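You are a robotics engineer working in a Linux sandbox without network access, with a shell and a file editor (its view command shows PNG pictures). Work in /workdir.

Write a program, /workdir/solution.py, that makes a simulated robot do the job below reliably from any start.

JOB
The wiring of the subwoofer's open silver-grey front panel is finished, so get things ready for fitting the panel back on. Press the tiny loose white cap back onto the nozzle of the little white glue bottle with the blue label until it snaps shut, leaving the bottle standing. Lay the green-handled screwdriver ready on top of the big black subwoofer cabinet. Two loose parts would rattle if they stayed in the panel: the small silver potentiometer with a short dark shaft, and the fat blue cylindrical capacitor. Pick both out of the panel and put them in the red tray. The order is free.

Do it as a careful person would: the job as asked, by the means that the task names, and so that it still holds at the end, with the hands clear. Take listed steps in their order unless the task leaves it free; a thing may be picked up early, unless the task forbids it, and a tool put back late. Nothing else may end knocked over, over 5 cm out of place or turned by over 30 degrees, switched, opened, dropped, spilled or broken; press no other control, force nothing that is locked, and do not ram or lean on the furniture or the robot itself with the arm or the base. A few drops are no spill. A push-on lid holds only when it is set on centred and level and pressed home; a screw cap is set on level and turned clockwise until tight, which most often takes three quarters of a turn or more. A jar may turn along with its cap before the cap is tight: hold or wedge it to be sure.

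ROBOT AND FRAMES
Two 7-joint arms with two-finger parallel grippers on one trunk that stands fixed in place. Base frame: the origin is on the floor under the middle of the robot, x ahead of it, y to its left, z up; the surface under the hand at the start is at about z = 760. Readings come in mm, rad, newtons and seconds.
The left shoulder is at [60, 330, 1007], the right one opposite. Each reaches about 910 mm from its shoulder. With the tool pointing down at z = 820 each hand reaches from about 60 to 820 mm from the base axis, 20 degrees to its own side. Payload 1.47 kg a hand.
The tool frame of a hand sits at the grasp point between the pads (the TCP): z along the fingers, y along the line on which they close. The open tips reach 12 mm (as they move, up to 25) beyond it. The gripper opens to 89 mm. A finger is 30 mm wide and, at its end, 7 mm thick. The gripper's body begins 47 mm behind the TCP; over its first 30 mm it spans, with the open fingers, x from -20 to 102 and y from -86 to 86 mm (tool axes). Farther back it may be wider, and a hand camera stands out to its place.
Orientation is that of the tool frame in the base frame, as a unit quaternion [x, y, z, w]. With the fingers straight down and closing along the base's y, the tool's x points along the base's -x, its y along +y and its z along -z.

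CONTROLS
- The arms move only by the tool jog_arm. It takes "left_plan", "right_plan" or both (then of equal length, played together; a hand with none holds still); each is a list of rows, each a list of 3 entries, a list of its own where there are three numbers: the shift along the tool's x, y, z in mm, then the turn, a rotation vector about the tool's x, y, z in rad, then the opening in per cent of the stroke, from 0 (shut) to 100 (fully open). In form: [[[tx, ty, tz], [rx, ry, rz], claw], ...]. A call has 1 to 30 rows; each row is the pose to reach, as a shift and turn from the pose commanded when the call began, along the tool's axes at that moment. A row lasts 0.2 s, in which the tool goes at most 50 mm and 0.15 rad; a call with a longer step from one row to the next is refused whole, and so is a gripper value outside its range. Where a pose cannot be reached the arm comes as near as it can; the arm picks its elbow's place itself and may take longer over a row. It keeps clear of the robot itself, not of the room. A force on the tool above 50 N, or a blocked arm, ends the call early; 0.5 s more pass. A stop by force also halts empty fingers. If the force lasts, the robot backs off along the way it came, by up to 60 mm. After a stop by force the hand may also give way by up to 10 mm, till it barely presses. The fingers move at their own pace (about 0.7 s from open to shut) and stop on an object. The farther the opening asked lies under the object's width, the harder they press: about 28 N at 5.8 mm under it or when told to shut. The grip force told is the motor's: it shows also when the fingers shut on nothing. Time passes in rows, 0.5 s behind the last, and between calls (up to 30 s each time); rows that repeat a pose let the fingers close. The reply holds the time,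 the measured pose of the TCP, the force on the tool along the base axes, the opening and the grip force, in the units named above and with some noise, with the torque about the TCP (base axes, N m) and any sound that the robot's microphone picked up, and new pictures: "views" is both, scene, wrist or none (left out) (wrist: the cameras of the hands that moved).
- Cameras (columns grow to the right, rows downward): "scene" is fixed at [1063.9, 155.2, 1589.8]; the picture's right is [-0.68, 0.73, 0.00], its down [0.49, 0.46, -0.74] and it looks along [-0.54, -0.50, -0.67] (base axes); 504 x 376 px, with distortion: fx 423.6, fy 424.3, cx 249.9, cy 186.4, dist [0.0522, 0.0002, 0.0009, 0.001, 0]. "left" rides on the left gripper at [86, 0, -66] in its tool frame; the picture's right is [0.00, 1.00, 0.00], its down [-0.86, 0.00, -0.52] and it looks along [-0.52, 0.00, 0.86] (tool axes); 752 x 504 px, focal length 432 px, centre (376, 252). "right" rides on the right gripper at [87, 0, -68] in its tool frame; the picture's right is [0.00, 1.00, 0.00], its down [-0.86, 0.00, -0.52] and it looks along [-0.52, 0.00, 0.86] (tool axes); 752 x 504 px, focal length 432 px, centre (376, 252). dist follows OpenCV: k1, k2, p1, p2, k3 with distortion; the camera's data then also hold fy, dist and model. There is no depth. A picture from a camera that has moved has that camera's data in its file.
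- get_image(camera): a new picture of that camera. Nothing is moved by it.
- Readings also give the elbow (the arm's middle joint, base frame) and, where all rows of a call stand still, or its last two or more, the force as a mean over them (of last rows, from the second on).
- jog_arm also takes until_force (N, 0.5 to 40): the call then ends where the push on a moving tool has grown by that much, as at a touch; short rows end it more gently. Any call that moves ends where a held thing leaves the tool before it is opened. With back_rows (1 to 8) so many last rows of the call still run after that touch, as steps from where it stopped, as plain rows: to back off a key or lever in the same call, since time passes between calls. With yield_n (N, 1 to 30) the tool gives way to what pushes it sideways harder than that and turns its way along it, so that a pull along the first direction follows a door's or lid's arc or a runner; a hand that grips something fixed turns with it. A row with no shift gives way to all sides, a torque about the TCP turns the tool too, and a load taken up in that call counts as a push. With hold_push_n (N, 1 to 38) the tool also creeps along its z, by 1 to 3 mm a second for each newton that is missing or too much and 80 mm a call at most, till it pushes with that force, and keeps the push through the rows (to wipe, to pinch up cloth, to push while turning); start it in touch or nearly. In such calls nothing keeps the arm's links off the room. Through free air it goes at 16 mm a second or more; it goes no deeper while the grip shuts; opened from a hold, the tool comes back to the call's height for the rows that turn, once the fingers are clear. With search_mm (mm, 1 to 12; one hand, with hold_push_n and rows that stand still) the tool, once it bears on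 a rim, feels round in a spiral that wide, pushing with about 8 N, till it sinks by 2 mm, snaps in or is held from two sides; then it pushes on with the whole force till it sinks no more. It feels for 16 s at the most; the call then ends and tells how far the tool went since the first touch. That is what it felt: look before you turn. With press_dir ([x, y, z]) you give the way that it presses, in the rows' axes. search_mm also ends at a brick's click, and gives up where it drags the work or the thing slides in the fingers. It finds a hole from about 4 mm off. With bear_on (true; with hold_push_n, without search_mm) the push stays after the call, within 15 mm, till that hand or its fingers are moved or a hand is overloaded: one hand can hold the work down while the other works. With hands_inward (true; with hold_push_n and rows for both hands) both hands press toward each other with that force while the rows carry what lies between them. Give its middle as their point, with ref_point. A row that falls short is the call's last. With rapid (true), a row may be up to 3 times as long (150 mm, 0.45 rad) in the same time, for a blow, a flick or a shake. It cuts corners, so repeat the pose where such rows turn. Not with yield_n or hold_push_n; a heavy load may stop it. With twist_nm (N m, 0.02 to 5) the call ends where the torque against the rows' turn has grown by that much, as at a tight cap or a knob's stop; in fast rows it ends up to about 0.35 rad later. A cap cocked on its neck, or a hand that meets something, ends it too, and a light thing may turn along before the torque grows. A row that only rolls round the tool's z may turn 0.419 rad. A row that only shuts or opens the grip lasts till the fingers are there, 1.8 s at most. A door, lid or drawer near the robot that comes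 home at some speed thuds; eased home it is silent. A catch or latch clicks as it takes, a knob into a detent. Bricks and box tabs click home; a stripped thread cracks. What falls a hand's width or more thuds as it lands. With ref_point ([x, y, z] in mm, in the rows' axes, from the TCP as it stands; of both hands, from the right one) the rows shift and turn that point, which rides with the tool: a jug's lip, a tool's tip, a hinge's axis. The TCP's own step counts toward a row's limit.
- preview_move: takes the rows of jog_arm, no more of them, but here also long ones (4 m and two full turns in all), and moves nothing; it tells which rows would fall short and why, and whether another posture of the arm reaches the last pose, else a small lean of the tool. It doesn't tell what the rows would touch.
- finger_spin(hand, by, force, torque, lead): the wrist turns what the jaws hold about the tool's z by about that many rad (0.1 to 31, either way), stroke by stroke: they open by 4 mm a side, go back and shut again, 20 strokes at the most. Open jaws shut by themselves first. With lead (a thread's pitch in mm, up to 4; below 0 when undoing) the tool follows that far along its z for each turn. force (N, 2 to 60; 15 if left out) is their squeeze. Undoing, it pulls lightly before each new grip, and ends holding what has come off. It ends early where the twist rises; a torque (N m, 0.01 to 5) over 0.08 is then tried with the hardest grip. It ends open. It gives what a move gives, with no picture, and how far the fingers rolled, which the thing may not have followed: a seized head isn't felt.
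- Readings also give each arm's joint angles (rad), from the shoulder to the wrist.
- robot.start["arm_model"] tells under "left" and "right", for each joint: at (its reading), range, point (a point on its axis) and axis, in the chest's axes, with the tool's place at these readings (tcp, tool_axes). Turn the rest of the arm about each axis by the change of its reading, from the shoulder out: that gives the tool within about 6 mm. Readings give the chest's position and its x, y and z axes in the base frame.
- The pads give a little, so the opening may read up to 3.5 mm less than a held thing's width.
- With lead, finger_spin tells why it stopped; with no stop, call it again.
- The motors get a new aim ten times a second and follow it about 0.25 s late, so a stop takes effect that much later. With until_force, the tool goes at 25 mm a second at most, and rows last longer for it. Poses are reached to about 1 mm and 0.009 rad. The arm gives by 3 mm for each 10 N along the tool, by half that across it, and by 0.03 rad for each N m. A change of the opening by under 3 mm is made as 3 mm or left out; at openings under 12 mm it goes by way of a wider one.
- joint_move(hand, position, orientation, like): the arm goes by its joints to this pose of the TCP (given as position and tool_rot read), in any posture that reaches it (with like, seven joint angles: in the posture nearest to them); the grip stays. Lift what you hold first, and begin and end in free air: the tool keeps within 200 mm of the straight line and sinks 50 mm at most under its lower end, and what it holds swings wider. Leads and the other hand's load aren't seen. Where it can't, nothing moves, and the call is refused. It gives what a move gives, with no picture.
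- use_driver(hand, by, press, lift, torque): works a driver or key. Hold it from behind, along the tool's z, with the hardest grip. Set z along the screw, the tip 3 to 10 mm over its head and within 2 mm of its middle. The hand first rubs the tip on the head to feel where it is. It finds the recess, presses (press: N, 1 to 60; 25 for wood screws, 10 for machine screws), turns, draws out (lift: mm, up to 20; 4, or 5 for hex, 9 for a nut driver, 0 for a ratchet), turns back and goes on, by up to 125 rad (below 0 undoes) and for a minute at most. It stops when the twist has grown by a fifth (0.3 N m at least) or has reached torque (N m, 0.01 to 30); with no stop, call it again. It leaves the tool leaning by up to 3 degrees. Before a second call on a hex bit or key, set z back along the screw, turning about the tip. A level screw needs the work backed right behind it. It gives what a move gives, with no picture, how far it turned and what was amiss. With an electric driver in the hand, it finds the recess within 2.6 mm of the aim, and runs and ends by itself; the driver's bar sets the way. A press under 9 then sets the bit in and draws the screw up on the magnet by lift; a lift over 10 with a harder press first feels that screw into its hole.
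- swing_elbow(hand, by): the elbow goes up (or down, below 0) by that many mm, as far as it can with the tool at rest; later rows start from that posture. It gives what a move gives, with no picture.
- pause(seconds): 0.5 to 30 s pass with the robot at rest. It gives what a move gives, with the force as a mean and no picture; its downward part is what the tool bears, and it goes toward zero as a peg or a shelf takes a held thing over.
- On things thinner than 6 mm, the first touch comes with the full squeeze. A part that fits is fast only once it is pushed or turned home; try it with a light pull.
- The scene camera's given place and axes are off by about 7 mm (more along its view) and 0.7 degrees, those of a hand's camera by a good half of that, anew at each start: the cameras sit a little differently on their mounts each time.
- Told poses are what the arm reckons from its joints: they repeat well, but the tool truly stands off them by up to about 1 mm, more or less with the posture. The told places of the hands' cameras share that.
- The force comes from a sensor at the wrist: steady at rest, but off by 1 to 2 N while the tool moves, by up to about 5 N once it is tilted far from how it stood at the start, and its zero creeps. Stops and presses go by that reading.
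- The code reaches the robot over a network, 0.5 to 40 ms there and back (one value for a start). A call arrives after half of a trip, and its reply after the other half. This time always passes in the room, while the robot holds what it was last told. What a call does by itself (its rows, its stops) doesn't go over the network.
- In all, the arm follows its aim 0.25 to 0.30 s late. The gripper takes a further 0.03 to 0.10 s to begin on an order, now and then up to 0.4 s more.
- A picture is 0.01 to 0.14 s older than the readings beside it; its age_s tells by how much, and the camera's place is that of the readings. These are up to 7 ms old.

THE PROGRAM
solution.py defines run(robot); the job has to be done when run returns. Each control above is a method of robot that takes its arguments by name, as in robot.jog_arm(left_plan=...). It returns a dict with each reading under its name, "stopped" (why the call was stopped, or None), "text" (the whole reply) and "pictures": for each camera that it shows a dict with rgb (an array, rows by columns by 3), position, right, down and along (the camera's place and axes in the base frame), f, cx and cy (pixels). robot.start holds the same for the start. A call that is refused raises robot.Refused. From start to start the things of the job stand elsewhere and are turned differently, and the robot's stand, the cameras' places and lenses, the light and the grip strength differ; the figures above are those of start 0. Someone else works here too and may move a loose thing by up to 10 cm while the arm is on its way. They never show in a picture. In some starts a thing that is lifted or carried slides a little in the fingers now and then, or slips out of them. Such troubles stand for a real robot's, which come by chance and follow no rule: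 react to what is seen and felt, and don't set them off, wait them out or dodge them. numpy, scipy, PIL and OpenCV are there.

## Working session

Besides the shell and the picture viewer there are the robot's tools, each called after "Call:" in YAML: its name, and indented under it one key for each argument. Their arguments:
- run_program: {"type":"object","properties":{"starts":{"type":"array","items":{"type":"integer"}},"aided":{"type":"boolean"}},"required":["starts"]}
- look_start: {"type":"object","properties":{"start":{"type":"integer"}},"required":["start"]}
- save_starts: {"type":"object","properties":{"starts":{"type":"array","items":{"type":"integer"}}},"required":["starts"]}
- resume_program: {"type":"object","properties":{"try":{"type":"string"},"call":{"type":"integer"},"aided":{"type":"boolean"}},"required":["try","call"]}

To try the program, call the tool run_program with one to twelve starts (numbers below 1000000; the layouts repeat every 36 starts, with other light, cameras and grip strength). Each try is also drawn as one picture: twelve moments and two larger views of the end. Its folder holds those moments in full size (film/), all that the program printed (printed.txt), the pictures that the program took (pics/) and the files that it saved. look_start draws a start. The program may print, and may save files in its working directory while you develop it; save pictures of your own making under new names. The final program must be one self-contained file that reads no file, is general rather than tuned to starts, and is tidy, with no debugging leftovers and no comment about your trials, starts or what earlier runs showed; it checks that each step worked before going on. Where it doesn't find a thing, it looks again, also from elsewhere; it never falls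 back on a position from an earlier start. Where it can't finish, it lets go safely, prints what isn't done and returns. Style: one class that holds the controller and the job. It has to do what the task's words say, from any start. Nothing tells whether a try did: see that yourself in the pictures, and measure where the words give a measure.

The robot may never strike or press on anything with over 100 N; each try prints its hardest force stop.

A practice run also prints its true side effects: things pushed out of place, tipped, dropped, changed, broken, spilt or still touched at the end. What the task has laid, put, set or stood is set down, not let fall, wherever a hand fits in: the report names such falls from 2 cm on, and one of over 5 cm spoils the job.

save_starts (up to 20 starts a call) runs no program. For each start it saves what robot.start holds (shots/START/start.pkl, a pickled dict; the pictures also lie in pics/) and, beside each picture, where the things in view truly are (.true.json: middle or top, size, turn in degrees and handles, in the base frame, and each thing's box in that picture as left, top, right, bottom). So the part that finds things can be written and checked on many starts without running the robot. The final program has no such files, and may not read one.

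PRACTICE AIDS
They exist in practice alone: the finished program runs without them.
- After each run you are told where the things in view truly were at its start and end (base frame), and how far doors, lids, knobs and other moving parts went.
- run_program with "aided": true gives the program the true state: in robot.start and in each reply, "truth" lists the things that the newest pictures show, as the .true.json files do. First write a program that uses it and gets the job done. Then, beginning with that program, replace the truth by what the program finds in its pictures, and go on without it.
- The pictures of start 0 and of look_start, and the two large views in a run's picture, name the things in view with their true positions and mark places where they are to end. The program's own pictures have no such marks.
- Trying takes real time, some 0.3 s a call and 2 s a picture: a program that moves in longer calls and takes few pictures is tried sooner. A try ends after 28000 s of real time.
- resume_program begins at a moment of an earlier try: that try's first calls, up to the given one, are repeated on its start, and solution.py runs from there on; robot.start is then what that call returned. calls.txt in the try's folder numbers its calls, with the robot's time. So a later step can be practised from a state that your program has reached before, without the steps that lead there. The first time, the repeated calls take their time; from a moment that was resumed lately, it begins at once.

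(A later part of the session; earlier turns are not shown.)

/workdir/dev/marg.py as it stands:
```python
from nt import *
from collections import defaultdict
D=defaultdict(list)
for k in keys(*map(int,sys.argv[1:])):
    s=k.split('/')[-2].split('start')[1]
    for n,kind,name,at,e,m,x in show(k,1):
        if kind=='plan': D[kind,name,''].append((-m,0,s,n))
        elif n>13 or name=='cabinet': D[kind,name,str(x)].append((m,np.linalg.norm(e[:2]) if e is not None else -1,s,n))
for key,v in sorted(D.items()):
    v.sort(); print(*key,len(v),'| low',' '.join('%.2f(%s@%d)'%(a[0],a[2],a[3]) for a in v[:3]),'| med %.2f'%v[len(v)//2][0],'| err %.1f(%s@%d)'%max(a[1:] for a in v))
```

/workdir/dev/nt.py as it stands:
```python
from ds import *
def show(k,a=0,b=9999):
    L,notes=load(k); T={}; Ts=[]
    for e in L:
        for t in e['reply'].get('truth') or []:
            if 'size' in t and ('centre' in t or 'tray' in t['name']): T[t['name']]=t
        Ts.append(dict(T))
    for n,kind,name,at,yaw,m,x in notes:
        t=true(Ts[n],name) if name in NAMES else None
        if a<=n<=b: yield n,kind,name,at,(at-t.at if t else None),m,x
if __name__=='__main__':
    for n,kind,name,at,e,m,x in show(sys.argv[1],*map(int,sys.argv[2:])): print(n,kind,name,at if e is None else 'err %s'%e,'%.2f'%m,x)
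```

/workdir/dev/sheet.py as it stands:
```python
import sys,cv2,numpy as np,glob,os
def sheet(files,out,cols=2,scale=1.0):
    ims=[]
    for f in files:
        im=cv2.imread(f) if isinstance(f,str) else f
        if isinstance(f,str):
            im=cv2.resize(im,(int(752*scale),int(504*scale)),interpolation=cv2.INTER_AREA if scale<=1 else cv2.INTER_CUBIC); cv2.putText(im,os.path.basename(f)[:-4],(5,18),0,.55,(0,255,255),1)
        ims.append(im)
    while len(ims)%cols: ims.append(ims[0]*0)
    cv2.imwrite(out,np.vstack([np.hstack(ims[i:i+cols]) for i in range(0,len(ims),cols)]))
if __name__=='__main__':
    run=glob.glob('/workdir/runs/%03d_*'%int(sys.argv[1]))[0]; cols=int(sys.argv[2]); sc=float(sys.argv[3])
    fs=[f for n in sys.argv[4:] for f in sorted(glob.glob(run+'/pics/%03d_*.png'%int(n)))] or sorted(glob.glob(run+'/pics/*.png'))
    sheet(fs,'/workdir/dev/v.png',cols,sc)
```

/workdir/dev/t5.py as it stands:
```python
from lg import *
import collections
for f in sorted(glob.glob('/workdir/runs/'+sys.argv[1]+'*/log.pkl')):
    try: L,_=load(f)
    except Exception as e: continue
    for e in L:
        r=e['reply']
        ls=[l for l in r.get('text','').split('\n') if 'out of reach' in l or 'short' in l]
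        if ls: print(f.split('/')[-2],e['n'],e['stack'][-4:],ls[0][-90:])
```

Call:
run_program:
  starts: [172823,79210,230431,237632,244833,252034,259235,266436,273637,280838,288039,295240]
  aided: true

```text
start 172823: the program ran to its end; ended at 288 s after 119 calls; force stops 0; side effects: none; picture: runs/025_start172823/film.png
truly, at the start (base frame, mm): instant glue bottle middle [643.0, -504.0, 811.0], turned 123.0 degrees; green screwdriver middle [600.0, -495.0, 774.0], turned -90.0 degrees; subwoofer cabinet middle [923.0, -276.0, 880.0], turned -78.0 degrees; loose potentiometer middle [656.0, -276.0, 783.0], turned -90.0 degrees; red scrap tray top [620.0, 20.0, 763.0], turned -90.0 degrees; blue capacitor middle [644.0, -357.0, 784.0], turned 0.0 degrees
truly, at the end (base frame, mm): instant glue bottle middle [644.0, -504.0, 811.0], turned 123.0 degrees; green screwdriver middle [938.0, -266.0, 1004.0], turned 3.0 degrees; subwoofer cabinet middle [923.0, -276.0, 880.0], turned -78.0 degrees; loose potentiometer middle [621.0, 46.0, 776.0], turned -64.0 degrees; red scrap tray top [620.0, 20.0, 763.0], turned -90.0 degrees; blue capacitor middle [622.0, 0.0, 775.0], turned 179.0 degrees; red solder spool middle [642.0, -78.0, 800.0], turned 110.0 degrees; red scrap tray middle [620.0, 20.0, 772.0], turned -90.0 degrees; speaker mains cord middle [697.0, -129.0, 716.0]; satellite speaker middle [840.0, 3.0, 836.0], turned 107.0 degrees; ribbon cable wire middle [757.0, -269.0, 831.0]; ribbon cable wire middle [759.0, -271.0, 831.0]; ribbon cable wire middle [760.0, -273.0, 832.0]; ribbon cable wire middle [761.0, -275.0, 833.0]; silver front panel middle [661.0, -317.0, 785.0], turned -105.0 degrees; speaker switch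 middle [507.0, -64.0, 626.0], turned to -11.0 degrees (shut -11.0, open 11.0)
truly, parts that move: speaker switch turns from -11 (shut) to 11 (open) degrees: -11 at the start, -11 to -11 on the way, -11 at the end

start 79210: the program ran to its end; ended at 276 s after 113 calls; force stops 0; side effects: none; picture: runs/025_start79210/film.png
truly, at the start (base frame, mm): instant glue bottle middle [655.0, -500.0, 811.0], turned 29.0 degrees; green screwdriver middle [600.0, -495.0, 774.0], turned -90.0 degrees; subwoofer cabinet middle [923.0, -276.0, 880.0], turned -78.0 degrees; loose potentiometer middle [656.0, -276.0, 783.0], turned -90.0 degrees; red scrap tray top [620.0, 20.0, 763.0], turned -90.0 degrees; blue capacitor middle [644.0, -357.0, 784.0], turned 0.0 degrees; red solder spool middle [642.0, -78.0, 800.0], turned 110.0 degrees
truly, at the end (base frame, mm): instant glue bottle middle [655.0, -501.0, 811.0], turned 29.0 degrees; green screwdriver middle [940.0, -278.0, 1004.0], turned 1.0 degrees; subwoofer cabinet middle [923.0, -276.0, 880.0], turned -78.0 degrees; loose potentiometer middle [618.0, -3.0, 776.0], turned -108.0 degrees; red scrap tray top [620.0, 20.0, 763.0], turned -90.0 degrees; blue capacitor middle [619.0, 49.0, 774.0], turned -179.0 degrees; red solder spool middle [642.0, -78.0, 800.0], turned 110.0 degrees; red scrap tray middle [620.0, 20.0, 772.0], turned -90.0 degrees; speaker mains cord middle [697.0, -129.0, 716.0]; satellite speaker middle [840.0, 2.0, 836.0], turned 107.0 degrees; black key fob middle [731.0, 189.0, 764.0], turned -125.0 degrees; speaker switch middle [507.0, -64.0, 626.0], turned to -11.0 degrees (shut -11.0, open 11.0); white speaker wire middle [873.0, -45.0, 776.0];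 speaker plug middle [500.0, -128.0, 618.0], turned -90.0 degrees; silver front panel middle [661.0, -317.0, 785.0], turned -105.0 degrees; lilac wire middle [697.0, -334.0, 792.0]
truly, parts that move: speaker switch turns from -11 (shut) to 11 (open) degrees: -11 at the start, -11 to -11 on the way, -11 at the end

start 230431: the program ran to its end; ended at 291 s after 126 calls; force stops 0; side effects: none; picture: runs/025_start230431/film.png
truly, at the start (base frame, mm): instant glue bottle middle [819.0, 54.0, 811.0], turned 7.0 degrees; green screwdriver middle [774.0, 4.0, 774.0], turned -45.0 degrees; subwoofer cabinet middle [848.0, 387.0, 880.0], turned -32.0 degrees; loose potentiometer middle [659.0, 198.0, 783.0], turned -45.0 degrees; red scrap tray top [424.0, 382.0, 763.0], turned -45.0 degrees; blue capacitor middle [708.0, 133.0, 784.0], turned 45.0 degrees
truly, at the end (base frame, mm): instant glue bottle middle [818.0, 54.0, 811.0], turned 7.0 degrees; green screwdriver middle [874.0, 417.0, 1004.0], turned 27.0 degrees; subwoofer cabinet middle [848.0, 387.0, 880.0], turned -32.0 degrees; loose potentiometer middle [409.0, 398.0, 776.0], turned -133.0 degrees; red scrap tray top [425.0, 382.0, 763.0], turned -45.0 degrees; blue capacitor middle [440.0, 362.0, 775.0], turned 53.0 degrees; red scrap tray middle [425.0, 382.0, 772.0], turned -45.0 degrees; red solder spool middle [509.0, 328.0, 800.0], turned 155.0 degrees; black key fob middle [382.0, 580.0, 764.0], turned -80.0 degrees; satellite speaker middle [592.0, 526.0, 836.0], turned 152.0 degrees; speaker mains cord middle [584.0, 331.0, 716.0]; white speaker wire middle [649.0, 515.0, 776.0]; speaker switch middle [403.0, 242.0, 626.0], turned to -11.0 degrees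 (shut -11.0, open 11.0); black phone middle [388.0, 741.0, 764.0], turned 35.0 degrees; ribbon cable wire middle [725.0, 274.0, 831.0]; satellite speaker middle [543.0, 735.0, 836.0], turned 162.0 degrees
truly, parts that move: speaker switch turns from -11 (shut) to 11 (open) degrees: -11 at the start, -11 to -11 on the way, -11 at the end

start 237632: the program ran to its end; ended at 296 s after 124 calls; force stops 0; side effects: none; picture: runs/025_start237632/film.png
truly, at the start (base frame, mm): instant glue bottle middle [780.0, 99.0, 811.0], turned 21.0 degrees; green screwdriver middle [739.0, 39.0, 774.0], turned -45.0 degrees; subwoofer cabinet middle [812.0, 422.0, 880.0], turned -32.0 degrees; loose potentiometer middle [624.0, 234.0, 783.0], turned -45.0 degrees; red scrap tray top [389.0, 417.0, 763.0], turned -45.0 degrees; blue capacitor middle [672.0, 168.0, 784.0], turned 45.0 degrees
truly, at the end (base frame, mm): instant glue bottle middle [780.0, 97.0, 811.0], turned 21.0 degrees; green screwdriver middle [838.0, 454.0, 1004.0], turned 47.0 degrees; subwoofer cabinet middle [812.0, 422.0, 880.0], turned -32.0 degrees; loose potentiometer middle [371.0, 435.0, 776.0], turned 138.0 degrees; red scrap tray top [389.0, 417.0, 763.0], turned -45.0 degrees; blue capacitor middle [402.0, 402.0, 775.0], turned -134.0 degrees; red scrap tray middle [389.0, 417.0, 772.0], turned -45.0 degrees; red solder spool middle [474.0, 364.0, 800.0], turned 155.0 degrees; black key fob middle [347.0, 616.0, 764.0], turned -80.0 degrees; satellite speaker middle [557.0, 561.0, 836.0], turned 152.0 degrees; speaker mains cord middle [549.0, 366.0, 716.0]; white speaker wire middle [613.0, 550.0, 776.0]; black motorbike key middle [191.0, 658.0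, 763.0], turned -45.0 degrees; satellite speaker middle [508.0, 771.0, 836.0], turned 162.0 degrees; satellite speaker middle [600.0, 709.0, 836.0], turned 155.0 degrees; black phone middle [353.0, 776.0, 764.0], turned 35.0 degrees
truly, parts that move: speaker switch turns from -11 (shut) to 11 (open) degrees: -11 at the start, -11 to -11 on the way, -11 at the end

start 244833: the program ran to its end; ended at 337 s after 133 calls; force stops 0; side effects: none; picture: runs/025_start244833/film.png
truly, at the start (base frame, mm): instant glue bottle middle [758.0, 84.0, 811.0], turned 28.0 degrees; green screwdriver middle [739.0, 39.0, 774.0], turned -45.0 degrees; subwoofer cabinet middle [812.0, 422.0, 880.0], turned -32.0 degrees; loose potentiometer middle [624.0, 234.0, 783.0], turned -45.0 degrees; red scrap tray top [389.0, 417.0, 763.0], turned -45.0 degrees; blue capacitor middle [672.0, 168.0, 784.0], turned 45.0 degrees; red solder spool middle [474.0, 364.0, 800.0], turned 155.0 degrees
truly, at the end (base frame, mm): instant glue bottle middle [758.0, 83.0, 811.0], turned 28.0 degrees; green screwdriver middle [829.0, 464.0, 1004.0], turned 39.0 degrees; subwoofer cabinet middle [812.0, 422.0, 880.0], turned -32.0 degrees; loose potentiometer middle [369.0, 435.0, 776.0], turned -132.0 degrees; red scrap tray top [389.0, 418.0, 763.0], turned -45.0 degrees; blue capacitor middle [406.0, 399.0, 775.0], turned 45.0 degrees; red scrap tray middle [389.0, 418.0, 772.0], turned -45.0 degrees; red solder spool middle [474.0, 364.0, 800.0], turned 155.0 degrees; black key fob middle [347.0, 616.0, 764.0], turned -80.0 degrees; satellite speaker middle [557.0, 561.0, 836.0], turned 152.0 degrees; speaker mains cord middle [549.0, 366.0,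 716.0]; white speaker wire middle [613.0, 550.0, 776.0]; black motorbike key middle [191.0, 658.0, 763.0], turned -45.0 degrees; satellite speaker middle [508.0, 771.0, 836.0], turned 162.0 degrees; satellite speaker middle [600.0, 709.0, 836.0], turned 155.0 degrees; black phone middle [353.0, 776.0, 764.0], turned 35.0 degrees
truly, parts that move: speaker switch turns from -11 (shut) to 11 (open) degrees: -11 at the start, -11 to -11 on the way, -11 at the end

start 252034: the program ran to its end; ended at 276 s after 116 calls; force stops 0; side effects: none; picture: runs/025_start252034/film.png
truly, at the start (base frame, mm): instant glue bottle middle [778.0, 89.0, 811.0], turned 122.0 degrees; green screwdriver middle [739.0, 39.0, 774.0], turned -45.0 degrees; subwoofer cabinet middle [812.0, 422.0, 880.0], turned -32.0 degrees; loose potentiometer middle [624.0, 234.0, 783.0], turned -45.0 degrees; red scrap tray top [389.0, 417.0, 763.0], turned -45.0 degrees; blue capacitor middle [672.0, 168.0, 784.0], turned 45.0 degrees; red solder spool middle [474.0, 364.0, 800.0], turned 155.0 degrees
truly, at the end (base frame, mm): instant glue bottle middle [779.0, 89.0, 811.0], turned 122.0 degrees; green screwdriver middle [829.0, 463.0, 1004.0], turned 48.0 degrees; subwoofer cabinet middle [812.0, 422.0, 880.0], turned -32.0 degrees; loose potentiometer middle [369.0, 435.0, 776.0], turned -134.0 degrees; red scrap tray top [389.0, 417.0, 763.0], turned -45.0 degrees; blue capacitor middle [406.0, 399.0, 775.0], turned 47.0 degrees; red scrap tray middle [389.0, 417.0, 772.0], turned -45.0 degrees; red solder spool middle [474.0, 364.0, 800.0], turned 155.0 degrees; black key fob middle [347.0, 616.0, 764.0], turned -80.0 degrees; satellite speaker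 middle [557.0, 561.0, 836.0], turned 152.0 degrees; speaker mains cord middle [549.0, 366.0, 716.0]; white speaker wire middle [613.0, 550.0, 776.0]; black motorbike key middle [191.0, 658.0, 763.0], turned -45.0 degrees; black phone middle [353.0, 776.0, 764.0], turned 35.0 degrees; speaker switch middle [368.0, 278.0, 626.0], turned to -11.0 degrees (shut -11.0, open 11.0); satellite speaker middle [719.0, 606.0, 836.0], turned 145.0 degrees
truly, parts that move: multimeter dial turns from -50 (shut) to 50 (open) degrees: -0 at the start, -0 to -0 on the way, -0 at the end; speaker switch turns from -11 (shut) to 11 (open) degrees: -11 at the start, -11 to -11 on the way, -11 at the end

start 259235: the program ran to its end; ended at 297 s after 122 calls; force stops 0; side effects: none; picture: runs/025_start259235/film.png
truly, at the start (base frame, mm): instant glue bottle middle [790.0, 94.0, 811.0], turned -12.0 degrees; green screwdriver middle [739.0, 39.0, 774.0], turned -45.0 degrees; subwoofer cabinet middle [812.0, 422.0, 880.0], turned -33.0 degrees; loose potentiometer middle [624.0, 233.0, 783.0], turned -45.0 degrees; red scrap tray top [389.0, 417.0, 763.0], turned -45.0 degrees; blue capacitor middle [672.0, 168.0, 784.0], turned 45.0 degrees
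truly, at the end (base frame, mm): instant glue bottle middle [790.0, 94.0, 811.0], turned -13.0 degrees; green screwdriver middle [838.0, 456.0, 1004.0], turned 49.0 degrees; subwoofer cabinet middle [812.0, 422.0, 880.0], turned -33.0 degrees; loose potentiometer middle [373.0, 433.0, 776.0], turned -126.0 degrees; red scrap tray top [390.0, 417.0, 763.0], turned -45.0 degrees; blue capacitor middle [409.0, 402.0, 775.0], turned 50.0 degrees; red solder spool middle [474.0, 363.0, 800.0], turned 155.0 degrees; red scrap tray middle [390.0, 417.0, 772.0], turned -45.0 degrees; speaker mains cord middle [549.0, 366.0, 716.0]; satellite speaker middle [557.0, 561.0, 836.0], turned 152.0 degrees; ribbon cable wire middle [690.0, 309.0, 831.0]; ribbon cable wire middle [693.0, 310.0, 831.0]; ribbon cable wire middle [695.0, 309.0, 832.0]; ribbon cable wire middle [698.0, 308.0, 833.0]; silver front panel middle [656.0, 208.0, 785.0], turned -60.0 degrees; lilac wire middle [693.0, 221.0, 792.0]
truly, parts that move: wire stripper handle turns from -62 (shut) to 4 (open) degrees: 0 at the start, 0 to 0 on the way, 0 at the end; speaker switch turns from -11 (shut) to 11 (open) degrees: -11 at the start, -11 to -11 on the way, -11 at the end

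start 266436: the program ran to its end; ended at 284 s after 115 calls; force stops 0; side effects: none; picture: runs/025_start266436/film.png
truly, at the start (base frame, mm): instant glue bottle middle [559.0, -505.0, 811.0], turned 118.0 degrees; green screwdriver middle [500.0, -495.0, 774.0], turned -90.0 degrees; subwoofer cabinet middle [823.0, -276.0, 880.0], turned -78.0 degrees; loose potentiometer middle [556.0, -276.0, 783.0], turned -90.0 degrees; red scrap tray top [520.0, 20.0, 763.0], turned -90.0 degrees; blue capacitor middle [544.0, -357.0, 784.0], turned 0.0 degrees; red solder spool middle [542.0, -78.0, 800.0], turned 110.0 degrees; red scrap tray middle [520.0, 20.0, 772.0], turned -90.0 degrees
truly, at the end (base frame, mm): instant glue bottle middle [559.0, -504.0, 811.0], turned 118.0 degrees; green screwdriver middle [863.0, -263.0, 1004.0], turned 12.0 degrees; subwoofer cabinet middle [823.0, -276.0, 880.0], turned -78.0 degrees; loose potentiometer middle [520.0, 43.0, 776.0], turned 179.0 degrees; red scrap tray top [520.0, 20.0, 763.0], turned -90.0 degrees; blue capacitor middle [515.0, -4.0, 775.0], turned -5.0 degrees; red solder spool middle [542.0, -78.0, 800.0], turned 110.0 degrees; red scrap tray middle [520.0, 20.0, 772.0], turned -90.0 degrees; speaker mains cord middle [597.0, -129.0, 716.0]; satellite speaker middle [740.0, 3.0, 836.0], turned 107.0 degrees; ribbon cable wire middle [657.0, -269.0, 831.0]; ribbon cable wire middle [659.0, -271.0, 831.0]; ribbon cable wire middle [660.0, -273.0, 832.0]; ribbon cable wire middle [661.0, -275.0, 833.0]; silver front panel middle [561.0, -317.0, 785.0], turned -105.0 degrees; speaker switch middle [407.0, -64.0, 626.0], turned to -11.0 degrees (shut -11.0, open 11.0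)
truly, parts that move: speaker switch turns from -11 (shut) to 11 (open) degrees: -11 at the start, -11 to -11 on the way, -11 at the end

start 273637: the program ran to its end; ended at 296 s after 122 calls; force stops 0; side effects: none; picture: runs/025_start273637/film.png
truly, at the start (base frame, mm): instant glue bottle middle [793.0, 65.0, 811.0], turned 138.0 degrees; green screwdriver middle [739.0, 39.0, 774.0], turned -45.0 degrees; subwoofer cabinet middle [812.0, 422.0, 880.0], turned -32.0 degrees; loose potentiometer middle [624.0, 234.0, 783.0], turned -45.0 degrees; red scrap tray top [389.0, 417.0, 763.0], turned -45.0 degrees; blue capacitor middle [672.0, 168.0, 784.0], turned 45.0 degrees
truly, at the end (base frame, mm): instant glue bottle middle [793.0, 65.0, 811.0], turned 138.0 degrees; green screwdriver middle [830.0, 461.0, 1004.0], turned 47.0 degrees; subwoofer cabinet middle [812.0, 422.0, 880.0], turned -32.0 degrees; loose potentiometer middle [405.0, 402.0, 776.0], turned -129.0 degrees; red scrap tray top [389.0, 417.0, 763.0], turned -45.0 degrees; blue capacitor middle [369.0, 436.0, 774.0], turned -133.0 degrees; red scrap tray middle [389.0, 417.0, 772.0], turned -45.0 degrees; black key fob middle [347.0, 616.0, 764.0], turned -80.0 degrees; red solder spool middle [474.0, 364.0, 800.0], turned 155.0 degrees; satellite speaker middle [557.0, 561.0, 836.0], turned 152.0 degrees; white speaker wire middle [613.0, 550.0, 776.0]; speaker mains cord middle [549.0, 366.0, 716.0]; speaker switch middle [368.0, 278.0, 626.0], turned to -11.0 degrees (shut -11.0, open 11.0); white speaker wire middle [693.0, 560.0, 770.0]; speaker plug middle [409.0, 228.0, 618.0], turned -45.0 degrees; satellite speaker middle [719.0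, 606.0, 836.0], turned 145.0 degrees
truly, parts that move: speaker switch turns from -11 (shut) to 11 (open) degrees: -11 at the start, -11 to -11 on the way, -11 at the end

start 280838: the program ran to its end; ended at 284 s after 116 calls; force stops 0; side effects: none; picture: runs/025_start280838/film.png
truly, at the start (base frame, mm): instant glue bottle middle [585.0, -499.0, 811.0], turned -92.0 degrees; green screwdriver middle [500.0, -495.0, 774.0], turned -90.0 degrees; subwoofer cabinet middle [823.0, -276.0, 880.0], turned -78.0 degrees; loose potentiometer middle [556.0, -276.0, 783.0], turned -90.0 degrees; red scrap tray top [520.0, 20.0, 763.0], turned -90.0 degrees; blue capacitor middle [544.0, -357.0, 784.0], turned 0.0 degrees; red solder spool middle [542.0, -78.0, 800.0], turned 110.0 degrees; red test probe middle [443.0, -531.0, 766.0], turned 90.0 degrees; black test probe middle [458.0, -536.0, 766.0], turned 90.0 degrees; glue cap middle [460.0, -470.0, 766.0], turned -90.0 degrees; red scrap tray middle [520.0, 20.0, 772.0], turned -90.0 degrees
truly, at the end (base frame, mm): instant glue bottle middle [585.0, -498.0, 811.0], turned -93.0 degrees; green screwdriver middle [864.0, -259.0, 1004.0], turned 13.0 degrees; subwoofer cabinet middle [823.0, -276.0, 880.0], turned -78.0 degrees; loose potentiometer middle [518.0, 44.0, 776.0], turned -106.0 degrees; red scrap tray top [521.0, 21.0, 763.0], turned -90.0 degrees; blue capacitor middle [519.0, -5.0, 775.0], turned 87.0 degrees; red solder spool middle [542.0, -78.0, 800.0], turned 110.0 degrees; red scrap tray middle [521.0, 21.0, 772.0], turned -90.0 degrees; speaker mains cord middle [597.0, -129.0, 716.0]; satellite speaker middle [740.0, 3.0, 836.0], turned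 107.0 degrees; ribbon cable wire middle [657.0, -270.0, 831.0]; ribbon cable wire middle [659.0, -272.0, 831.0]; ribbon cable wire middle [660.0, -274.0, 832.0]; silver front panel middle [561.0, -317.0, 785.0], turned -105.0 degrees; speaker switch middle [407.0, -64.0, 626.0], turned to -11.0 degrees (shut -11.0, open 11.0); lilac wire middle [597.0, -334.0, 792.0]
truly, parts that move: speaker switch turns from -11 (shut) to 11 (open) degrees: -11 at the start, -11 to -11 on the way, -11 at the end

start 288039: the program ran to its end; ended at 288 s after 122 calls; force stops 0; side effects: none; picture: runs/025_start288039/film.png
truly, at the start (base frame, mm): instant glue bottle middle [777.0, 75.0, 811.0], turned -155.0 degrees; green screwdriver middle [739.0, 39.0, 774.0], turned -45.0 degrees; subwoofer cabinet middle [812.0, 422.0, 880.0], turned -32.0 degrees; loose potentiometer middle [624.0, 234.0, 783.0], turned -45.0 degrees; red scrap tray top [389.0, 417.0, 763.0], turned -45.0 degrees; blue capacitor middle [672.0, 168.0, 784.0], turned 45.0 degrees
truly, at the end (base frame, mm): instant glue bottle middle [777.0, 74.0, 811.0], turned -154.0 degrees; green screwdriver middle [837.0, 456.0, 1004.0], turned 48.0 degrees; subwoofer cabinet middle [812.0, 422.0, 880.0], turned -32.0 degrees; loose potentiometer middle [404.0, 401.0, 776.0], turned -133.0 degrees; red scrap tray top [389.0, 417.0, 763.0], turned -45.0 degrees; blue capacitor middle [372.0, 432.0, 775.0], turned 46.0 degrees; red scrap tray middle [389.0, 417.0, 772.0], turned -45.0 degrees; black key fob middle [347.0, 616.0, 764.0], turned -80.0 degrees; red solder spool middle [474.0, 364.0, 800.0], turned 155.0 degrees; satellite speaker middle [557.0, 561.0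, 836.0], turned 152.0 degrees; black motorbike key middle [191.0, 658.0, 763.0], turned -45.0 degrees; bunch of keys middle [255.0, 766.0, 766.0], turned -45.0 degrees; white speaker wire middle [613.0, 550.0, 776.0]; speaker mains cord middle [549.0, 366.0, 716.0]; black phone middle [353.0, 776.0, 764.0], turned 35.0 degrees; satellite speaker middle [508.0, 771.0, 836.0], turned 162.0 degrees
truly, parts that move: speaker switch turns from -11 (shut) to 11 (open) degrees: -11 at the start, -11 to -11 on the way, -11 at the end

start 295240: the program ran to its end; ended at 291 s after 116 calls; force stops 0; side effects: none; picture: runs/025_start295240/film.png
truly, at the start (base frame, mm): instant glue bottle middle [660.0, -511.0, 811.0], turned 104.0 degrees; green screwdriver middle [600.0, -495.0, 774.0], turned -90.0 degrees; subwoofer cabinet middle [923.0, -276.0, 880.0], turned -78.0 degrees; loose potentiometer middle [656.0, -276.0, 783.0], turned -90.0 degrees; red scrap tray top [620.0, 20.0, 763.0], turned -90.0 degrees; blue capacitor middle [644.0, -357.0, 784.0], turned 0.0 degrees
truly, at the end (base frame, mm): instant glue bottle middle [660.0, -511.0, 811.0], turned 104.0 degrees; green screwdriver middle [940.0, -278.0, 1004.0], turned 1.0 degrees; subwoofer cabinet middle [923.0, -276.0, 880.0], turned -78.0 degrees; loose potentiometer middle [621.0, 44.0, 776.0], turned -33.0 degrees; red scrap tray top [620.0, 20.0, 763.0], turned -90.0 degrees; blue capacitor middle [622.0, -2.0, 774.0], turned 1.0 degrees; red solder spool middle [642.0, -78.0, 800.0], turned 110.0 degrees; red scrap tray middle [620.0, 20.0, 772.0], turned -90.0 degrees; speaker mains cord middle [697.0, -129.0, 716.0]; satellite speaker middle [840.0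, 2.0, 836.0], turned 107.0 degrees; ribbon cable wire middle [757.0, -270.0, 831.0]; ribbon cable wire middle [759.0, -271.0, 831.0]; ribbon cable wire middle [760.0, -273.0, 832.0]; ribbon cable wire middle [761.0, -276.0, 833.0]; silver front panel middle [661.0, -317.0, 785.0], turned -105.0 degrees; speaker switch middle [507.0, -64.0, 626.0], turned to -11.0 degrees (shut -11.0, open 11.0)
truly, parts that move: speaker switch turns from -11 (shut) to 11 (open) degrees: -11 at the start, -11 to -11 on the way, -11 at the end
```

```bash
cd /workdir/dev && python3 ana.py 25; python3 marg.py 25; for d in ../runs/025_*; do [ -s $d/printed.txt ] && echo $d && cat $d/printed.txt; done; python3 t5.py 025
```

```text
025_start79210 r ++++ touch 1 F7@33 snap@33(7N); sd slid@52 [-1.9  0.6  2.7  1. ]; sd slid@53 [-2.5 -0.3  0.6  0. ]; pot slid@79 [ 0.2  1.9  0.6 27. ]; pot slid@81 [ -0.4  -0.2   0.2 -26. ]; C slid@102 [ 1.2  0.1 -0.8 32. ]; C slid@104 [ -0.5  -0.9   0.3 -32. ]
025_start172823 r ++++ touch 1 F15@40 snap@40(14N); pot slid@85 [-0.8 -0.7 -0.3 21. ]; pot slid@87 [  0.5   0.9   0.3 -21. ]; C slid@108 [ -0.1  -0.3  -0.6 -11. ]; C slid@110 [-1.4  0.4  0.1 10. ]
025_start230431 l ++++ touch 1 F15@39 snap@39(15N); C slid@111 [ 0.3 -0.4 -1.  11. ]; C slid@114 [ -1.3  -0.7   0.5 -11. ]
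025_start237632 l -+++ touch 1 F13@38 bp moved@22 [-4. -3.  4.]; bp moved@23 [ 3.  1. -4.]; snap@38(13N); pot slid@86 [ 0.2  0.  -0.1 10. ]; pot slid@88 [ -0.1   0.   -0.1 -11. ]; C slid@110 [ 0.1 -0.1 -0.  19. ]; C slid@112 [ -0.6   0.7   0.1 -20. ]
025_start244833 l ++++ touch 1 F11@48 bp moved@34 [-4. -3.  4.]; bp moved@36 [ 3.  1. -4.]; snap@48(11N); pot slid@94 [-1.9 -0.9 -0.3 11. ]; pot slid@96 [  0.9  -0.4  -0.1 -12. ]; C slid@118 [  1.2  -1.9  -0.6 -28. ]; C slid@122 [-0.4  0.9  0.2 25. ]
025_start252034 l ++++ touch 1 F12@36 snap@36(12N); C moved@79 [-6.  5.  0.]; panel moved@79 [-3.  3.  0.]; C slid@105 [ 0.6  0.8  0.4 21. ]; C slid@107 [ -0.3  -0.7   0.6 -21. ]
025_start259235 l ++++ touch 1 F15@38 snap@38(14N); pot slid@85 [ 1.  -0.4  2.4 17. ]; pot slid@86 [-1.   0.8 -0.4  7. ]; pot slid@88 [  0.6  -0.3   0.2 -27. ]; pot slid@89 [-0.  -0.7  8.4  0. ]; C slid@111 [-0.7  2.2 -0.3 21. ]; C slid@113 [ -0.2  -2.3   0.1 -22. ]
025_start266436 r ++++ touch 1 F12@34 snap@34(12N); pot slid@81 [-0.1  0.3  0.3 11. ]; pot slid@83 [  0.4  -0.5  -0.6 -11. ]; C slid@104 [  0.   -0.    0.3 -31. ]; C slid@106 [ 0.3  0.  -0.2 32. ]
025_start273637 l ++++ touch 1 F10@36 snap@36(10N); sd slid@59 [-2.4 -0.   5.6  3. ]; pot slid@83 [ 0.9 -0.2 -0.6 22. ]; pot slid@85 [ -0.5  -0.6   2.6 -26. ]; pot slid@87 [0.2 0.3 8.6 0. ]; C slid@108 [ 0.7  0.3 -1.4 31. ]; C slid@110 [  0.4  -0.    0.7 -28. ]; C slid@111 [ 2.2 -0.6 -0.2 -3. ]
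025_start280838 r ++++ touch 1 F12@37 snap@37(12N); pot slid@82 [ 0.1  1.8 -0.5 27. ]; pot slid@84 [ -0.2  -1.1   1.4 -27. ]
025_start288039 l ++++ touch 1 F14@38 bp moved@22 [-2. -1.  3.]; bp moved@24 [ 2.  0. -3.]; snap@38(14N); pot slid@85 [ 0.9 -0.1  0.5 21. ]; pot slid@87 [ -0.5   0.3  -0.8 -24. ]
025_start295240 r ++++ touch 1 F12@35 snap@35(11N); pot slid@82 [-0.8  0.6 -0.4 31. ]; pot slid@84 [  0.7  -0.2   0.5 -31. ]; C slid@105 [ 0.   1.  -0.3 21. ]; C slid@107 [ -0.   -1.1   0.4 -21. ]; C slid@109 [-0.4  0.2  1.1 -6. ]
find bottle capped 12 | low 0.05(172823@49) 0.10(266436@43) 0.10(252034@46) | med 0.14 | err 1.7(172823@49)
find bottle open 13 | low -0.04(172823@14) 0.02(172823@18) 0.08(252034@14) | med 0.10 | err 1.2(172823@18)
find cabinet upright 15 | low -0.22(244833@10) -0.19(244833@6) -0.13(244833@14) | med 0.14 | err 563.4(244833@10)
find cap upright 13 | low -0.12(244833@22) 0.10(280838@18) 0.11(266436@18) | med 0.13 | err 1.7(252034@18)
find capacitor lying 25 | low 0.17(244833@22) 0.18(230431@103) 0.18(266436@96) | med 0.19 | err 2.0(79210@113)
find potentiometer upright 25 | low 0.11(244833@22) 0.12(280838@93) 0.12(230431@98) | med 0.14 | err 1.9(244833@22)
find screwdriver lying 25 | low 0.14(280838@50) 0.15(244833@22) 0.16(295240@48) | med 0.20 | err 3.5(244833@22)
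find tray upright 12 | low 0.10(288039@73) 0.10(79210@67) 0.10(266436@67) | med 0.12 | err 3.5(252034@70)
plan delivery  48 | low -11.52(230431@112) -8.56(237632@87) -8.53(237632@111) | med -1.70 | err 0.0(79210@103)
plan plan_grasp  48 | low -18.16(230431@103) -16.09(244833@62) -15.45(230431@79) | med -8.38 | err 0.0(79210@94)
still bottle True 12 | low 0.01(266436@27) 0.06(252034@27) 0.10(280838@29) | med 0.10 | err 1.2(244833@39)
still cap True 12 | low -0.00(237632@20) 0.01(252034@20) 0.03(230431@20) | med 0.07 | err 1.5(230431@20)
still capacitor True 12 | low 0.01(79210@96) 0.05(273637@102) 0.11(295240@99) | med 0.17 | err 1.9(79210@96)
still potentiometer True 12 | low -0.07(252034@76) -0.04(230431@81) -0.04(259235@79) | med -0.01 | err 1.8(252034@76)
still screwdriver True 12 | low 0.09(280838@52) 0.10(295240@50) 0.11(172823@55) | med 0.14 | err 3.1(280838@52)
still tray True 48 | low -0.01(79210@103) 0.00(295240@106) 0.01(237632@111) | med 0.11 | err 3.7(79210@103)
025_start79210 54 ['lay_screwdriver', 'travel', 'move', 'follow'] ed as far as the arm can: row 1 (row 1: the arm is stretched; short by 4.0 mm and 0.0 rad)
025_start79210 58 ['inspect', 'untwist', 'cross_to', 'follow'] an: row 1 (row 1: joint 1 at its end (1 is at the shoulder); short by 17.0 mm and 0.0 rad)
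```

```bash
cd /workdir/dev && python3 lg.py 25:237632 28 50 'glue cap' | cut -c1-220; python3 lg.py 25:237632 28 50 'glue bottle' | cut -c1-220 | tail -14; python3 nt.py 25:244833 0 30
```

```text
28 71 cap_bottle/slip_over_nozz [777.7  99.9 905.9] [ 0.1 -1.3 -0.7] 9.5    (array([780.,  99., 882.]), -108.0, 0)
29 73 cap_bottle/slip_over_nozz [777.8  98.5 901.1] [ 0.1 -1.4 -0.6] 9.5    (array([780.,  98., 877.]), -108.0, 0)
30 78 cap_bottle/slip_over_nozz [777.8  98.3 882.9] [ 0.2 -1.1 -0.2] 9.5 stopped in row 22 (left hand): the force   (array([780.,  97., 859.]), -108.0, 0)
31 79 press_home/nudge [778.   97.9 882.9] [-0.2 -1.2  2. ] 9.5    (array([780.,  97., 859.]), -108.0, 0)
32 80 press_home/nudge [778.2  98.1 882.9] [-0.7 -1.4  3.8] 9.5    (array([781.,  97., 859.]), -108.0, 0)
33 82 press_home/nudge [777.9  98.1 882.8] [-0.7 -1.4  5.4] 9.5    (array([780.,  97., 859.]), -108.0, 0)
34 83 press_home/nudge [778.2  97.8 882.8] [-1.2 -1.3  7.4] 9.5    (array([781.,  97., 859.]), -108.0, 1)
35 85 press_home/nudge [778.7  97.6 882.8] [-1.4 -1.1  9. ] 9.5    (array([781.,  97., 859.]), -107.0, 1)
36 86 press_home/nudge [778.5  97.9 882.7] [-1.6 -1.  10.6] 9.5    (array([781.,  97., 859.]), -107.0, 1)
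37 87 press_home/nudge [778.6  97.9 882.5] [-1.9 -1.  12.3] 9.5    (array([781.,  97., 859.]), -107.0, 1)
38 89 press_home/nudge [778.1  98.1 881.7] [-2.3 -1.1 13.4] 9.5  snap  (array([781.,  97., 858.]), -107.0, 1)
39 90 unload/nudge [778.   98.1 881.7] [-0.  -1.9  9.6] 9.5    (array([781.,  97., 858.]), -108.0, 1)
40 91 unload/nudge [777.7  98.7 881.7] [ 1.  -1.9  6.9] 9.5    (array([780.,  98., 858.]), -108.0, 1)
41 93 unload/nudge [777.8  98.8 881.8] [ 0.6 -1.5  4.4] 9.5    (array([780.,  98., 858.]), -108.0, 1)
42 94 unload/nudge [777.4  99.2 881.8] [ 0.6 -1.5  2.8] 9.5    (array([780.,  98., 858.]), -108.0, 0)
43 95 unload/nudge [777.3  98.6 881.8] [ 0.6 -1.4  2.3] 9.5    (array([780.,  98., 858.]), -108.0, 0)
44 97 unload/nudge [777.4  98.6 881.8] [ 0.5 -1.3  1.8] 9.5    (array([780.,  98., 858.]), -108.0, 0)
45 98 release/set_opening [777.4  98.8 880.5] [ 0.2 -1.2 -0.4] 16.8    (array([780.,  97., 858.]), -108.0, 0)
46 100 release/rise_to [777.1  98.4 921.5] [ 0.2 -1.3 -0.6] 16.8    (array([780.,  97., 858.]), -108.0, 0)
47 101 travel/cross_to [742.4 110.6 937.6] [ 0.2 -1.4 -0.6] 88.7    (array([780.,  97., 858.]), -108.0, 0)
48 103 inspect/travel [743.7 110.6 938.4] [ 0.  -1.4 -0.7] 88.7   P (array([780.,  97., 858.]), -108.0, 0)
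49 104 confirm:bottle/inspect [730.4 133.  938.7] [ 0.1 -1.4 -0.5] 88.7   P (array([780.,  97., 858.]), -108.0, 0)
50 106 confirm:bottle/inspect [720.   99.3 938. ] [ 0.1 -1.2 -0.7] 88.7   P (array([780.,  97., 858.]), -108.0, 0)
37 87 press_home/nudge [778.6  97.9 882.5] [-1.9 -1.  12.3] 9.5    (array([781.,  97., 811.]), 21.0, 0)
38 89 press_home/nudge [778.1  98.1 881.7] [-2.3 -1.1 13.4] 9.5  snap  (array([781.,  97., 811.]), 21.0, 0)
39 90 unload/nudge [778.   98.1 881.7] [-0.  -1.9  9.6] 9.5    (array([781.,  97., 811.]), 21.0, 0)
40 91 unload/nudge [777.7  98.7 881.7] [ 1.  -1.9  6.9] 9.5    (array([780.,  98., 811.]), 21.0, 0)
41 93 unload/nudge [777.8  98.8 881.8] [ 0.6 -1.5  4.4] 9.5    (array([780.,  98., 811.]), 21.0, 0)
42 94 unload/nudge [777.4  99.2 881.8] [ 0.6 -1.5  2.8] 9.5    (array([780.,  98., 811.]), 21.0, 1)
43 95 unload/nudge [777.3  98.6 881.8] [ 0.6 -1.4  2.3] 9.5    (array([780.,  98., 811.]), 21.0, 1)
44 97 unload/nudge [777.4  98.6 881.8] [ 0.5 -1.3  1.8] 9.5    (array([780.,  98., 811.]), 21.0, 0)
45 98 release/set_opening [777.4  98.8 880.5] [ 0.2 -1.2 -0.4] 16.8    (array([780.,  97., 811.]), 21.0, 0)
46 100 release/rise_to [777.1  98.4 921.5] [ 0.2 -1.3 -0.6] 16.8    (array([780.,  97., 811.]), 21.0, 0)
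47 101 travel/cross_to [742.4 110.6 937.6] [ 0.2 -1.4 -0.6] 88.7    (array([780.,  97., 811.]), 21.0, 0)
48 103 inspect/travel [743.7 110.6 938.4] [ 0.  -1.4 -0.7] 88.7   P (array([780.,  97., 811.]), 21.0, 0)
49 104 confirm:bottle/inspect [730.4 133.  938.7] [ 0.1 -1.4 -0.5] 88.7   P (array([780.,  97., 811.]), 21.0, 0)
50 106 confirm:bottle/inspect [720.   99.3 938. ] [ 0.1 -1.2 -0.7] 88.7   P (array([780.,  97., 811.]), 21.0, 0)
0 find cabinet err [-386.4  313.    -1. ] -0.21 upright
0 find capacitor err [-7.7  2.5  9.8] -0.11 lying
0 find screwdriver err [-5.7  1.9 -1. ] -0.06 lying
0 find tray err [-8.2 -7.7 22. ] 0.05 upright
6 find cabinet err [-111.4  227.4   -1. ] -0.19 upright
10 find cabinet err [-268.4 -495.4   -1. ] -0.22 upright
14 find cabinet err [-42.9  10.7  -1. ] -0.13 upright
18 find cabinet err [-2.4  0.4 -1. ] 0.15 upright
22 find cap [692.7  27.5 766.7] -0.12 upright
22 find screwdriver err [ 0.8 -3.4 -1. ] 0.15 lying
22 find capacitor err [ 0.1 -1.1  2.5] 0.17 lying
22 find potentiometer err [-0.3 -1.9 -1.1] 0.11 upright
26 find bottle err [-0.9 -0.8  0. ] 0.11 open
30 find cap err [-1.  -0.9  0.3] 0.15 upright
30 plan plan_grasp [690.6  26.6 790.2  45.   30. ] 10.06 
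```

```bash
cd /workdir/dev && cat pics.py | head -40; python3 pics.py 25:244833@0,6,10,14,18,22; python3 lg.py 25:244833 0 24 | cut -c1-150
```

```text
from ds import *
ims=[]
for a in sys.argv[1:]:
    k,ns=a.split('@'); L,_=load(k); h=hand(L)
    for n in ns.split(','):
        ims.append(label(cv2.resize(dec(L[int(n)]['reply'])['pictures'][h]['rgb'][...,::-1],(500,335),interpolation=cv2.INTER_AREA),k+'@'+n))
while len(ims)%3: ims.append(ims[0]*0)
cv2.imwrite('v.png',np.vstack([np.hstack(ims[i:i+3]) for i in range(0,len(ims),3)]))
0 0  [ 301.5  249.1 1188.1] [0. 0. 0.] 88.7   P 
1 6 use_hand/swing_to [ 301.5  249.  1188.1] [ 0.  -0.5 -0.1] 88.7    
2 9 use_hand/swing_to [ 474.9  266.3 1159.5] [ 0.3  0.  -0.2] 88.7    
3 13 travel/cross_to [ 401.6  706.7 1229.8] [ 0.1 -0.5  0. ] 88.7    
4 14 inspect/travel [ 400.5  706.6 1229.7] [-0.1 -0.5 -0. ] 88.7   P 
5 16 confirm:cabine/inspect [ 352.3  703.8 1228.5] [-0.2 -0.6 -0.1] 88.7   P 
6 18 confirm:cabine/inspect [ 402.4  658.7 1229.6] [ 0.  -0.5 -0.1] 88.7   P 
7 24 travel/cross_to [ 516.9  260.  1241.2] [ 0.3  0.4 -0.2] 88.7    
8 26 inspect/travel [ 515.8  260.2 1239. ] [0.5 0.2 0. ] 88.7   P 
9 28 search:cabinet/inspect [ 479.3  308.4 1239.3] [ 0.3  0.4 -0.2] 88.7   P 
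10 30 search:cabinet/inspect [ 467.2  224.4 1239. ] [ 0.6  0.1 -0.1] 88.7   P 
11 34 travel/cross_to [ 538.   397.  1239.2] [0.5 0.1 0.1] 88.7    
12 36 inspect/travel [ 538.2  396.5 1239.4] [0.5 0.1 0. ] 88.7   P 
13 38 search:cabinet/inspect [ 490.3  433.3 1239.2] [ 0.4  0.2 -0.1] 88.7   P 
14 40 search:cabinet/inspect [ 502.   348.6 1239.8] [0.6 0.1 0. ] 88.7   P 
15 45 travel/cross_to [ 731.5  427.1 1226.4] [ 0.8  0.4 -0.3] 88.7    
16 46 inspect/travel [ 730.6  427.5 1230.8] [ 0.3  0.3 -0.1] 88.7   P 
17 48 confirm:cabine/inspect [ 693.4  455.9 1229.2] [ 0.6  0.2 -0.1] 88.7   P 
18 50 confirm:cabine/inspect [ 702.1  389.  1229.7] [ 0.6  0.1 -0.1] 88.7   P 
19 54 travel/cross_to [ 635.7  210.6 1167.7] [ 0.5  0.6 -0.1] 88.7    
20 56 inspect/travel [ 636.2  211.2 1166.8] [ 0.7  0.6 -0.1] 88.7   P 
21 58 survey/inspect [ 597.7  268.5 1167.3] [0.6 0.7 0.1] 88.7   P 
22 60 survey/inspect [ 578.5  173.4 1167.4] [0.7 0.4 0.1] 88.7   P 
23 66 travel/cross_to [720.4  97.6 938.7] [0.8 0.7 0. ] 88.7    
24 67 inspect/travel [719.4  99.2 938.5] [ 0.8  0.7 -0.1] 88.7   P 
```

View /workdir/dev/v.png

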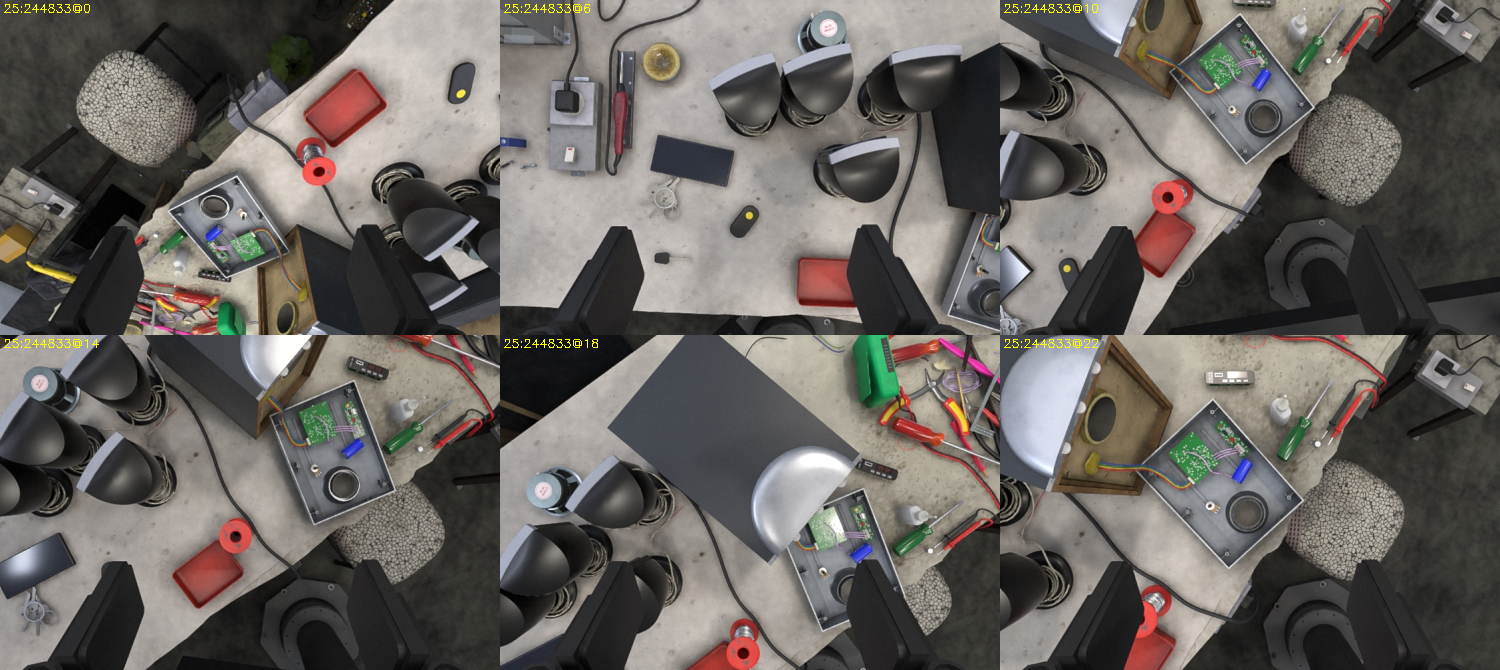

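```bash
cd /workdir/dev && cat nt.py ds.py mk.py | head -90; ls ../runs/025_start244833/ ../runs/025_start244833/pics | head -30; ls ../shots | wc -l
```

```text
from ds import *
def show(k,a=0,b=9999):
    L,notes=load(k); T={}; Ts=[]
    for e in L:
        for t in e['reply'].get('truth') or []:
            if 'size' in t and ('centre' in t or 'tray' in t['name']): T[t['name']]=t
        Ts.append(dict(T))
    for n,kind,name,at,yaw,m,x in notes:
        t=true(Ts[n],name) if name in NAMES else None
        if a<=n<=b: yield n,kind,name,at,(at-t.at if t else None),m,x
if __name__=='__main__':
    for n,kind,name,at,e,m,x in show(sys.argv[1],*map(int,sys.argv[2:])): print(n,kind,name,at if e is None else 'err %s'%e,'%.2f'%m,x)
from lg import *
import types,os,time
from types import SimpleNamespace as Record
from sheet import sheet
def module():
    S=types.ModuleType('S'); src=open('/workdir/dev/main.py').read() if os.path.exists('/workdir/dev/main.py') else ''.join(open(f).read() for f in sorted(glob.glob('/workdir/dev/src/[a-e]*.py')))
    open('/tmp/S.py','w').write(src); exec(compile(src,'/tmp/S.py','exec'),S.__dict__); return S
S=module()
NAMES={'cap':'glue cap','bottle':'instant glue bottle','screwdriver':'green screwdriver','potentiometer':'loose potentiometer','capacitor':'blue capacitor','tray':'red scrap tray','cabinet':'subwoofer cabinet'}
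def true(T,name):
    t=T.get(NAMES[name]); hd=S.Workbench.heading
    if not t: return None
    at=np.array(t.get('centre',t.get('top')),float); yaw=t['yaw']
    if name=='cap': at[2]+=.4
    if name=='bottle': at[2]=861
    if name=='screwdriver': at-=42*hd(yaw)
    if name in('capacitor','cabinet','potentiometer'): yaw+=90
    if name=='potentiometer': at[2]-=6.5; at+=2.7*hd(yaw)
    if name=='cabinet': at[2]=993
    return Record(at=at,yaw=yaw,tilt=t.get('tilt'))
def groups(key,upto=260):
    """yields bench, list of groups (tag, n, views, truth)"""
    L,_=load(key); h=hand(L); w=S.Workbench(Record(start=dec(L[0]['reply']))); G=[]; T={}
    for e in L[::-1]:
        for t in e['reply'].get('truth') or []:
            if 'size' in t and ('centre' in t or 'tray' in t['name']): T[t['name']]=t
    G.append(Record(tag='start',n=0,views=[w.view(c) for c in('scene','left','right')],T=dict(T))); w.hand=h
    for e in L[1:upto]:
        for t in e['reply'].get('truth') or []:
            if 'size' in t and ('centre' in t or 'tray' in t['name']): T[t['name']]=t
        if h not in e['reply']['pictures']: continue
        w.take(dec(e['reply'])); v=w.view(); v.n=e['n']; v.width=e['reply'][h+'_width']; st=[s for s in e['stack'] if s not in('follow','move','attempt','<lambda>','travel')]; tag='/'.join(st)
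        if 'inspect' in st and G[-1].tag==tag and len(G[-1].views)<3:
            g=G[-1]; g.views.append(v); g.T=dict(T)
            if len(g.views)==3 and v.width>85:
                w.finger_pictures+=[cv2.cvtColor(v.rgb,cv2.COLOR_RGB2GRAY) for v in g.views]
                if len(w.finger_pictures)<=15: w.calibrate(v.lens)
                for v in g.views: w.seat(v,w.mount)
        else: G.append(Record(tag=tag,n=e['n'],views=[v],T=dict(T)))
    return w,G
def keys(*runs): return [f for r in runs for f in sorted(glob.glob('/workdir/runs/%03d_*/log.pkl'%r),key=lambda f:int(f.split('start')[1].split('/')[0]))]
def crop(v,at,half,px=160):
    s=2*half/px; M=S.Workbench.homography(v,at[2])@np.array([[s,0,at[0]-half+s/2],[0,-s,at[1]+half-s/2],[0,0,1]])
    return cv2.warpPerspective(v.rgb,M,(px,px),flags=cv2.WARP_INVERSE_MAP|cv2.INTER_CUBIC)[...,::-1].copy()
def label(im,t): cv2.putText(im,str(t),(3,12),0,.4,(0,255,255),1); return im
def draw(w,v,name,p,half,px=320,mark=True):
    sh=w.shapes[name]; turn=S.Rotation.from_rotvec(p.yaw*S.UP,degrees=True).as_matrix().T
    pts=p.at+sh.edges[:,:3]@turn; o=np.cross(pts-v.at,sh.edges[:,3:6]@turn); o/=np.linalg.norm(o,axis=1)[:,None]
    q=w.at_height(v,w.project(v,pts+sh.edges[:,6:7]*o),p.at[2])-p.at; im=crop(v,p.at,half,px)
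    if mark:
      for x,y,_ in q: cv2.circle(im,(int(px/2+x/half*px/2),int(px/2-y/half*px/2)),1,(255,0,255),-1)
    return im

def sel(G,*subs,i=0): return [g for g in G if all(s in g.tag for s in subs)][i]
def parts(w,shape,views,p,k=.8):
    out=[]
    for e in np.split(shape.edges,shape.splits):
        out.append(w.match(Record(edges=e,splits=[]),views,np.r_[p.at,p.yaw][None],k*shape.slack)[0])
    return (np.array(out)*100).astype(int)
def hmap(w,c,at,half,lo,hi,px=300):
    H=np.zeros((700,1000),np.float32); np.maximum.at(H,w.cells(c),c[:,2]); i,j=w.cells(at); n=half//2
    h=H[i-n:i+n+1,j-n:j+n+1].T[::-1]; im=cv2.applyColorMap(np.uint8(np.clip((h-lo)*255/(hi-lo),0,255)),cv2.COLORMAP_TURBO); im[h==0]=0
    return cv2.resize(im,(px,px),interpolation=cv2.INTER_NEAREST)
# cache (triple, hover) views for a thing
from ds import *
def cases(name,*runs):
    out=[]
    for k in keys(*runs):
        fn='/tmp/case_%s_%s.pkl'%(k.split('/')[-2],name)
        if not os.path.exists(fn):
            w,G=groups(k,400); C=[]
            for a,b in zip(G,G[1:]):
                if b.tag.endswith('pick:'+name) and len(a.views)==3: C.append(Record(k=k.split('/')[-2][2:].replace('_start',':'),views=a.views,hover=b.views,T=b.T))
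            pickle.dump(C,open(fn,'wb'))
        out+=pickle.load(open(fn,'rb'))
    return out
W=S.Workbench(Record(start={}))
def over(v,sh,p,half,px=240):
../runs/025_start244833/:
calls.txt
film
film.png
log.pkl
pics
printed.txt
solution.py

../runs/025_start244833/pics:
000_left.json
000_left.png
000_right.json
000_right.png
000_scene.json
000_scene.png
006_left.json
006_left.png
007_left.json
007_left.png
008_left.json
008_left.png
012_left.json
012_left.png
013_left.json
013_left.png
014_left.json
014_left.png
017_left.json
017_left.png
36
```

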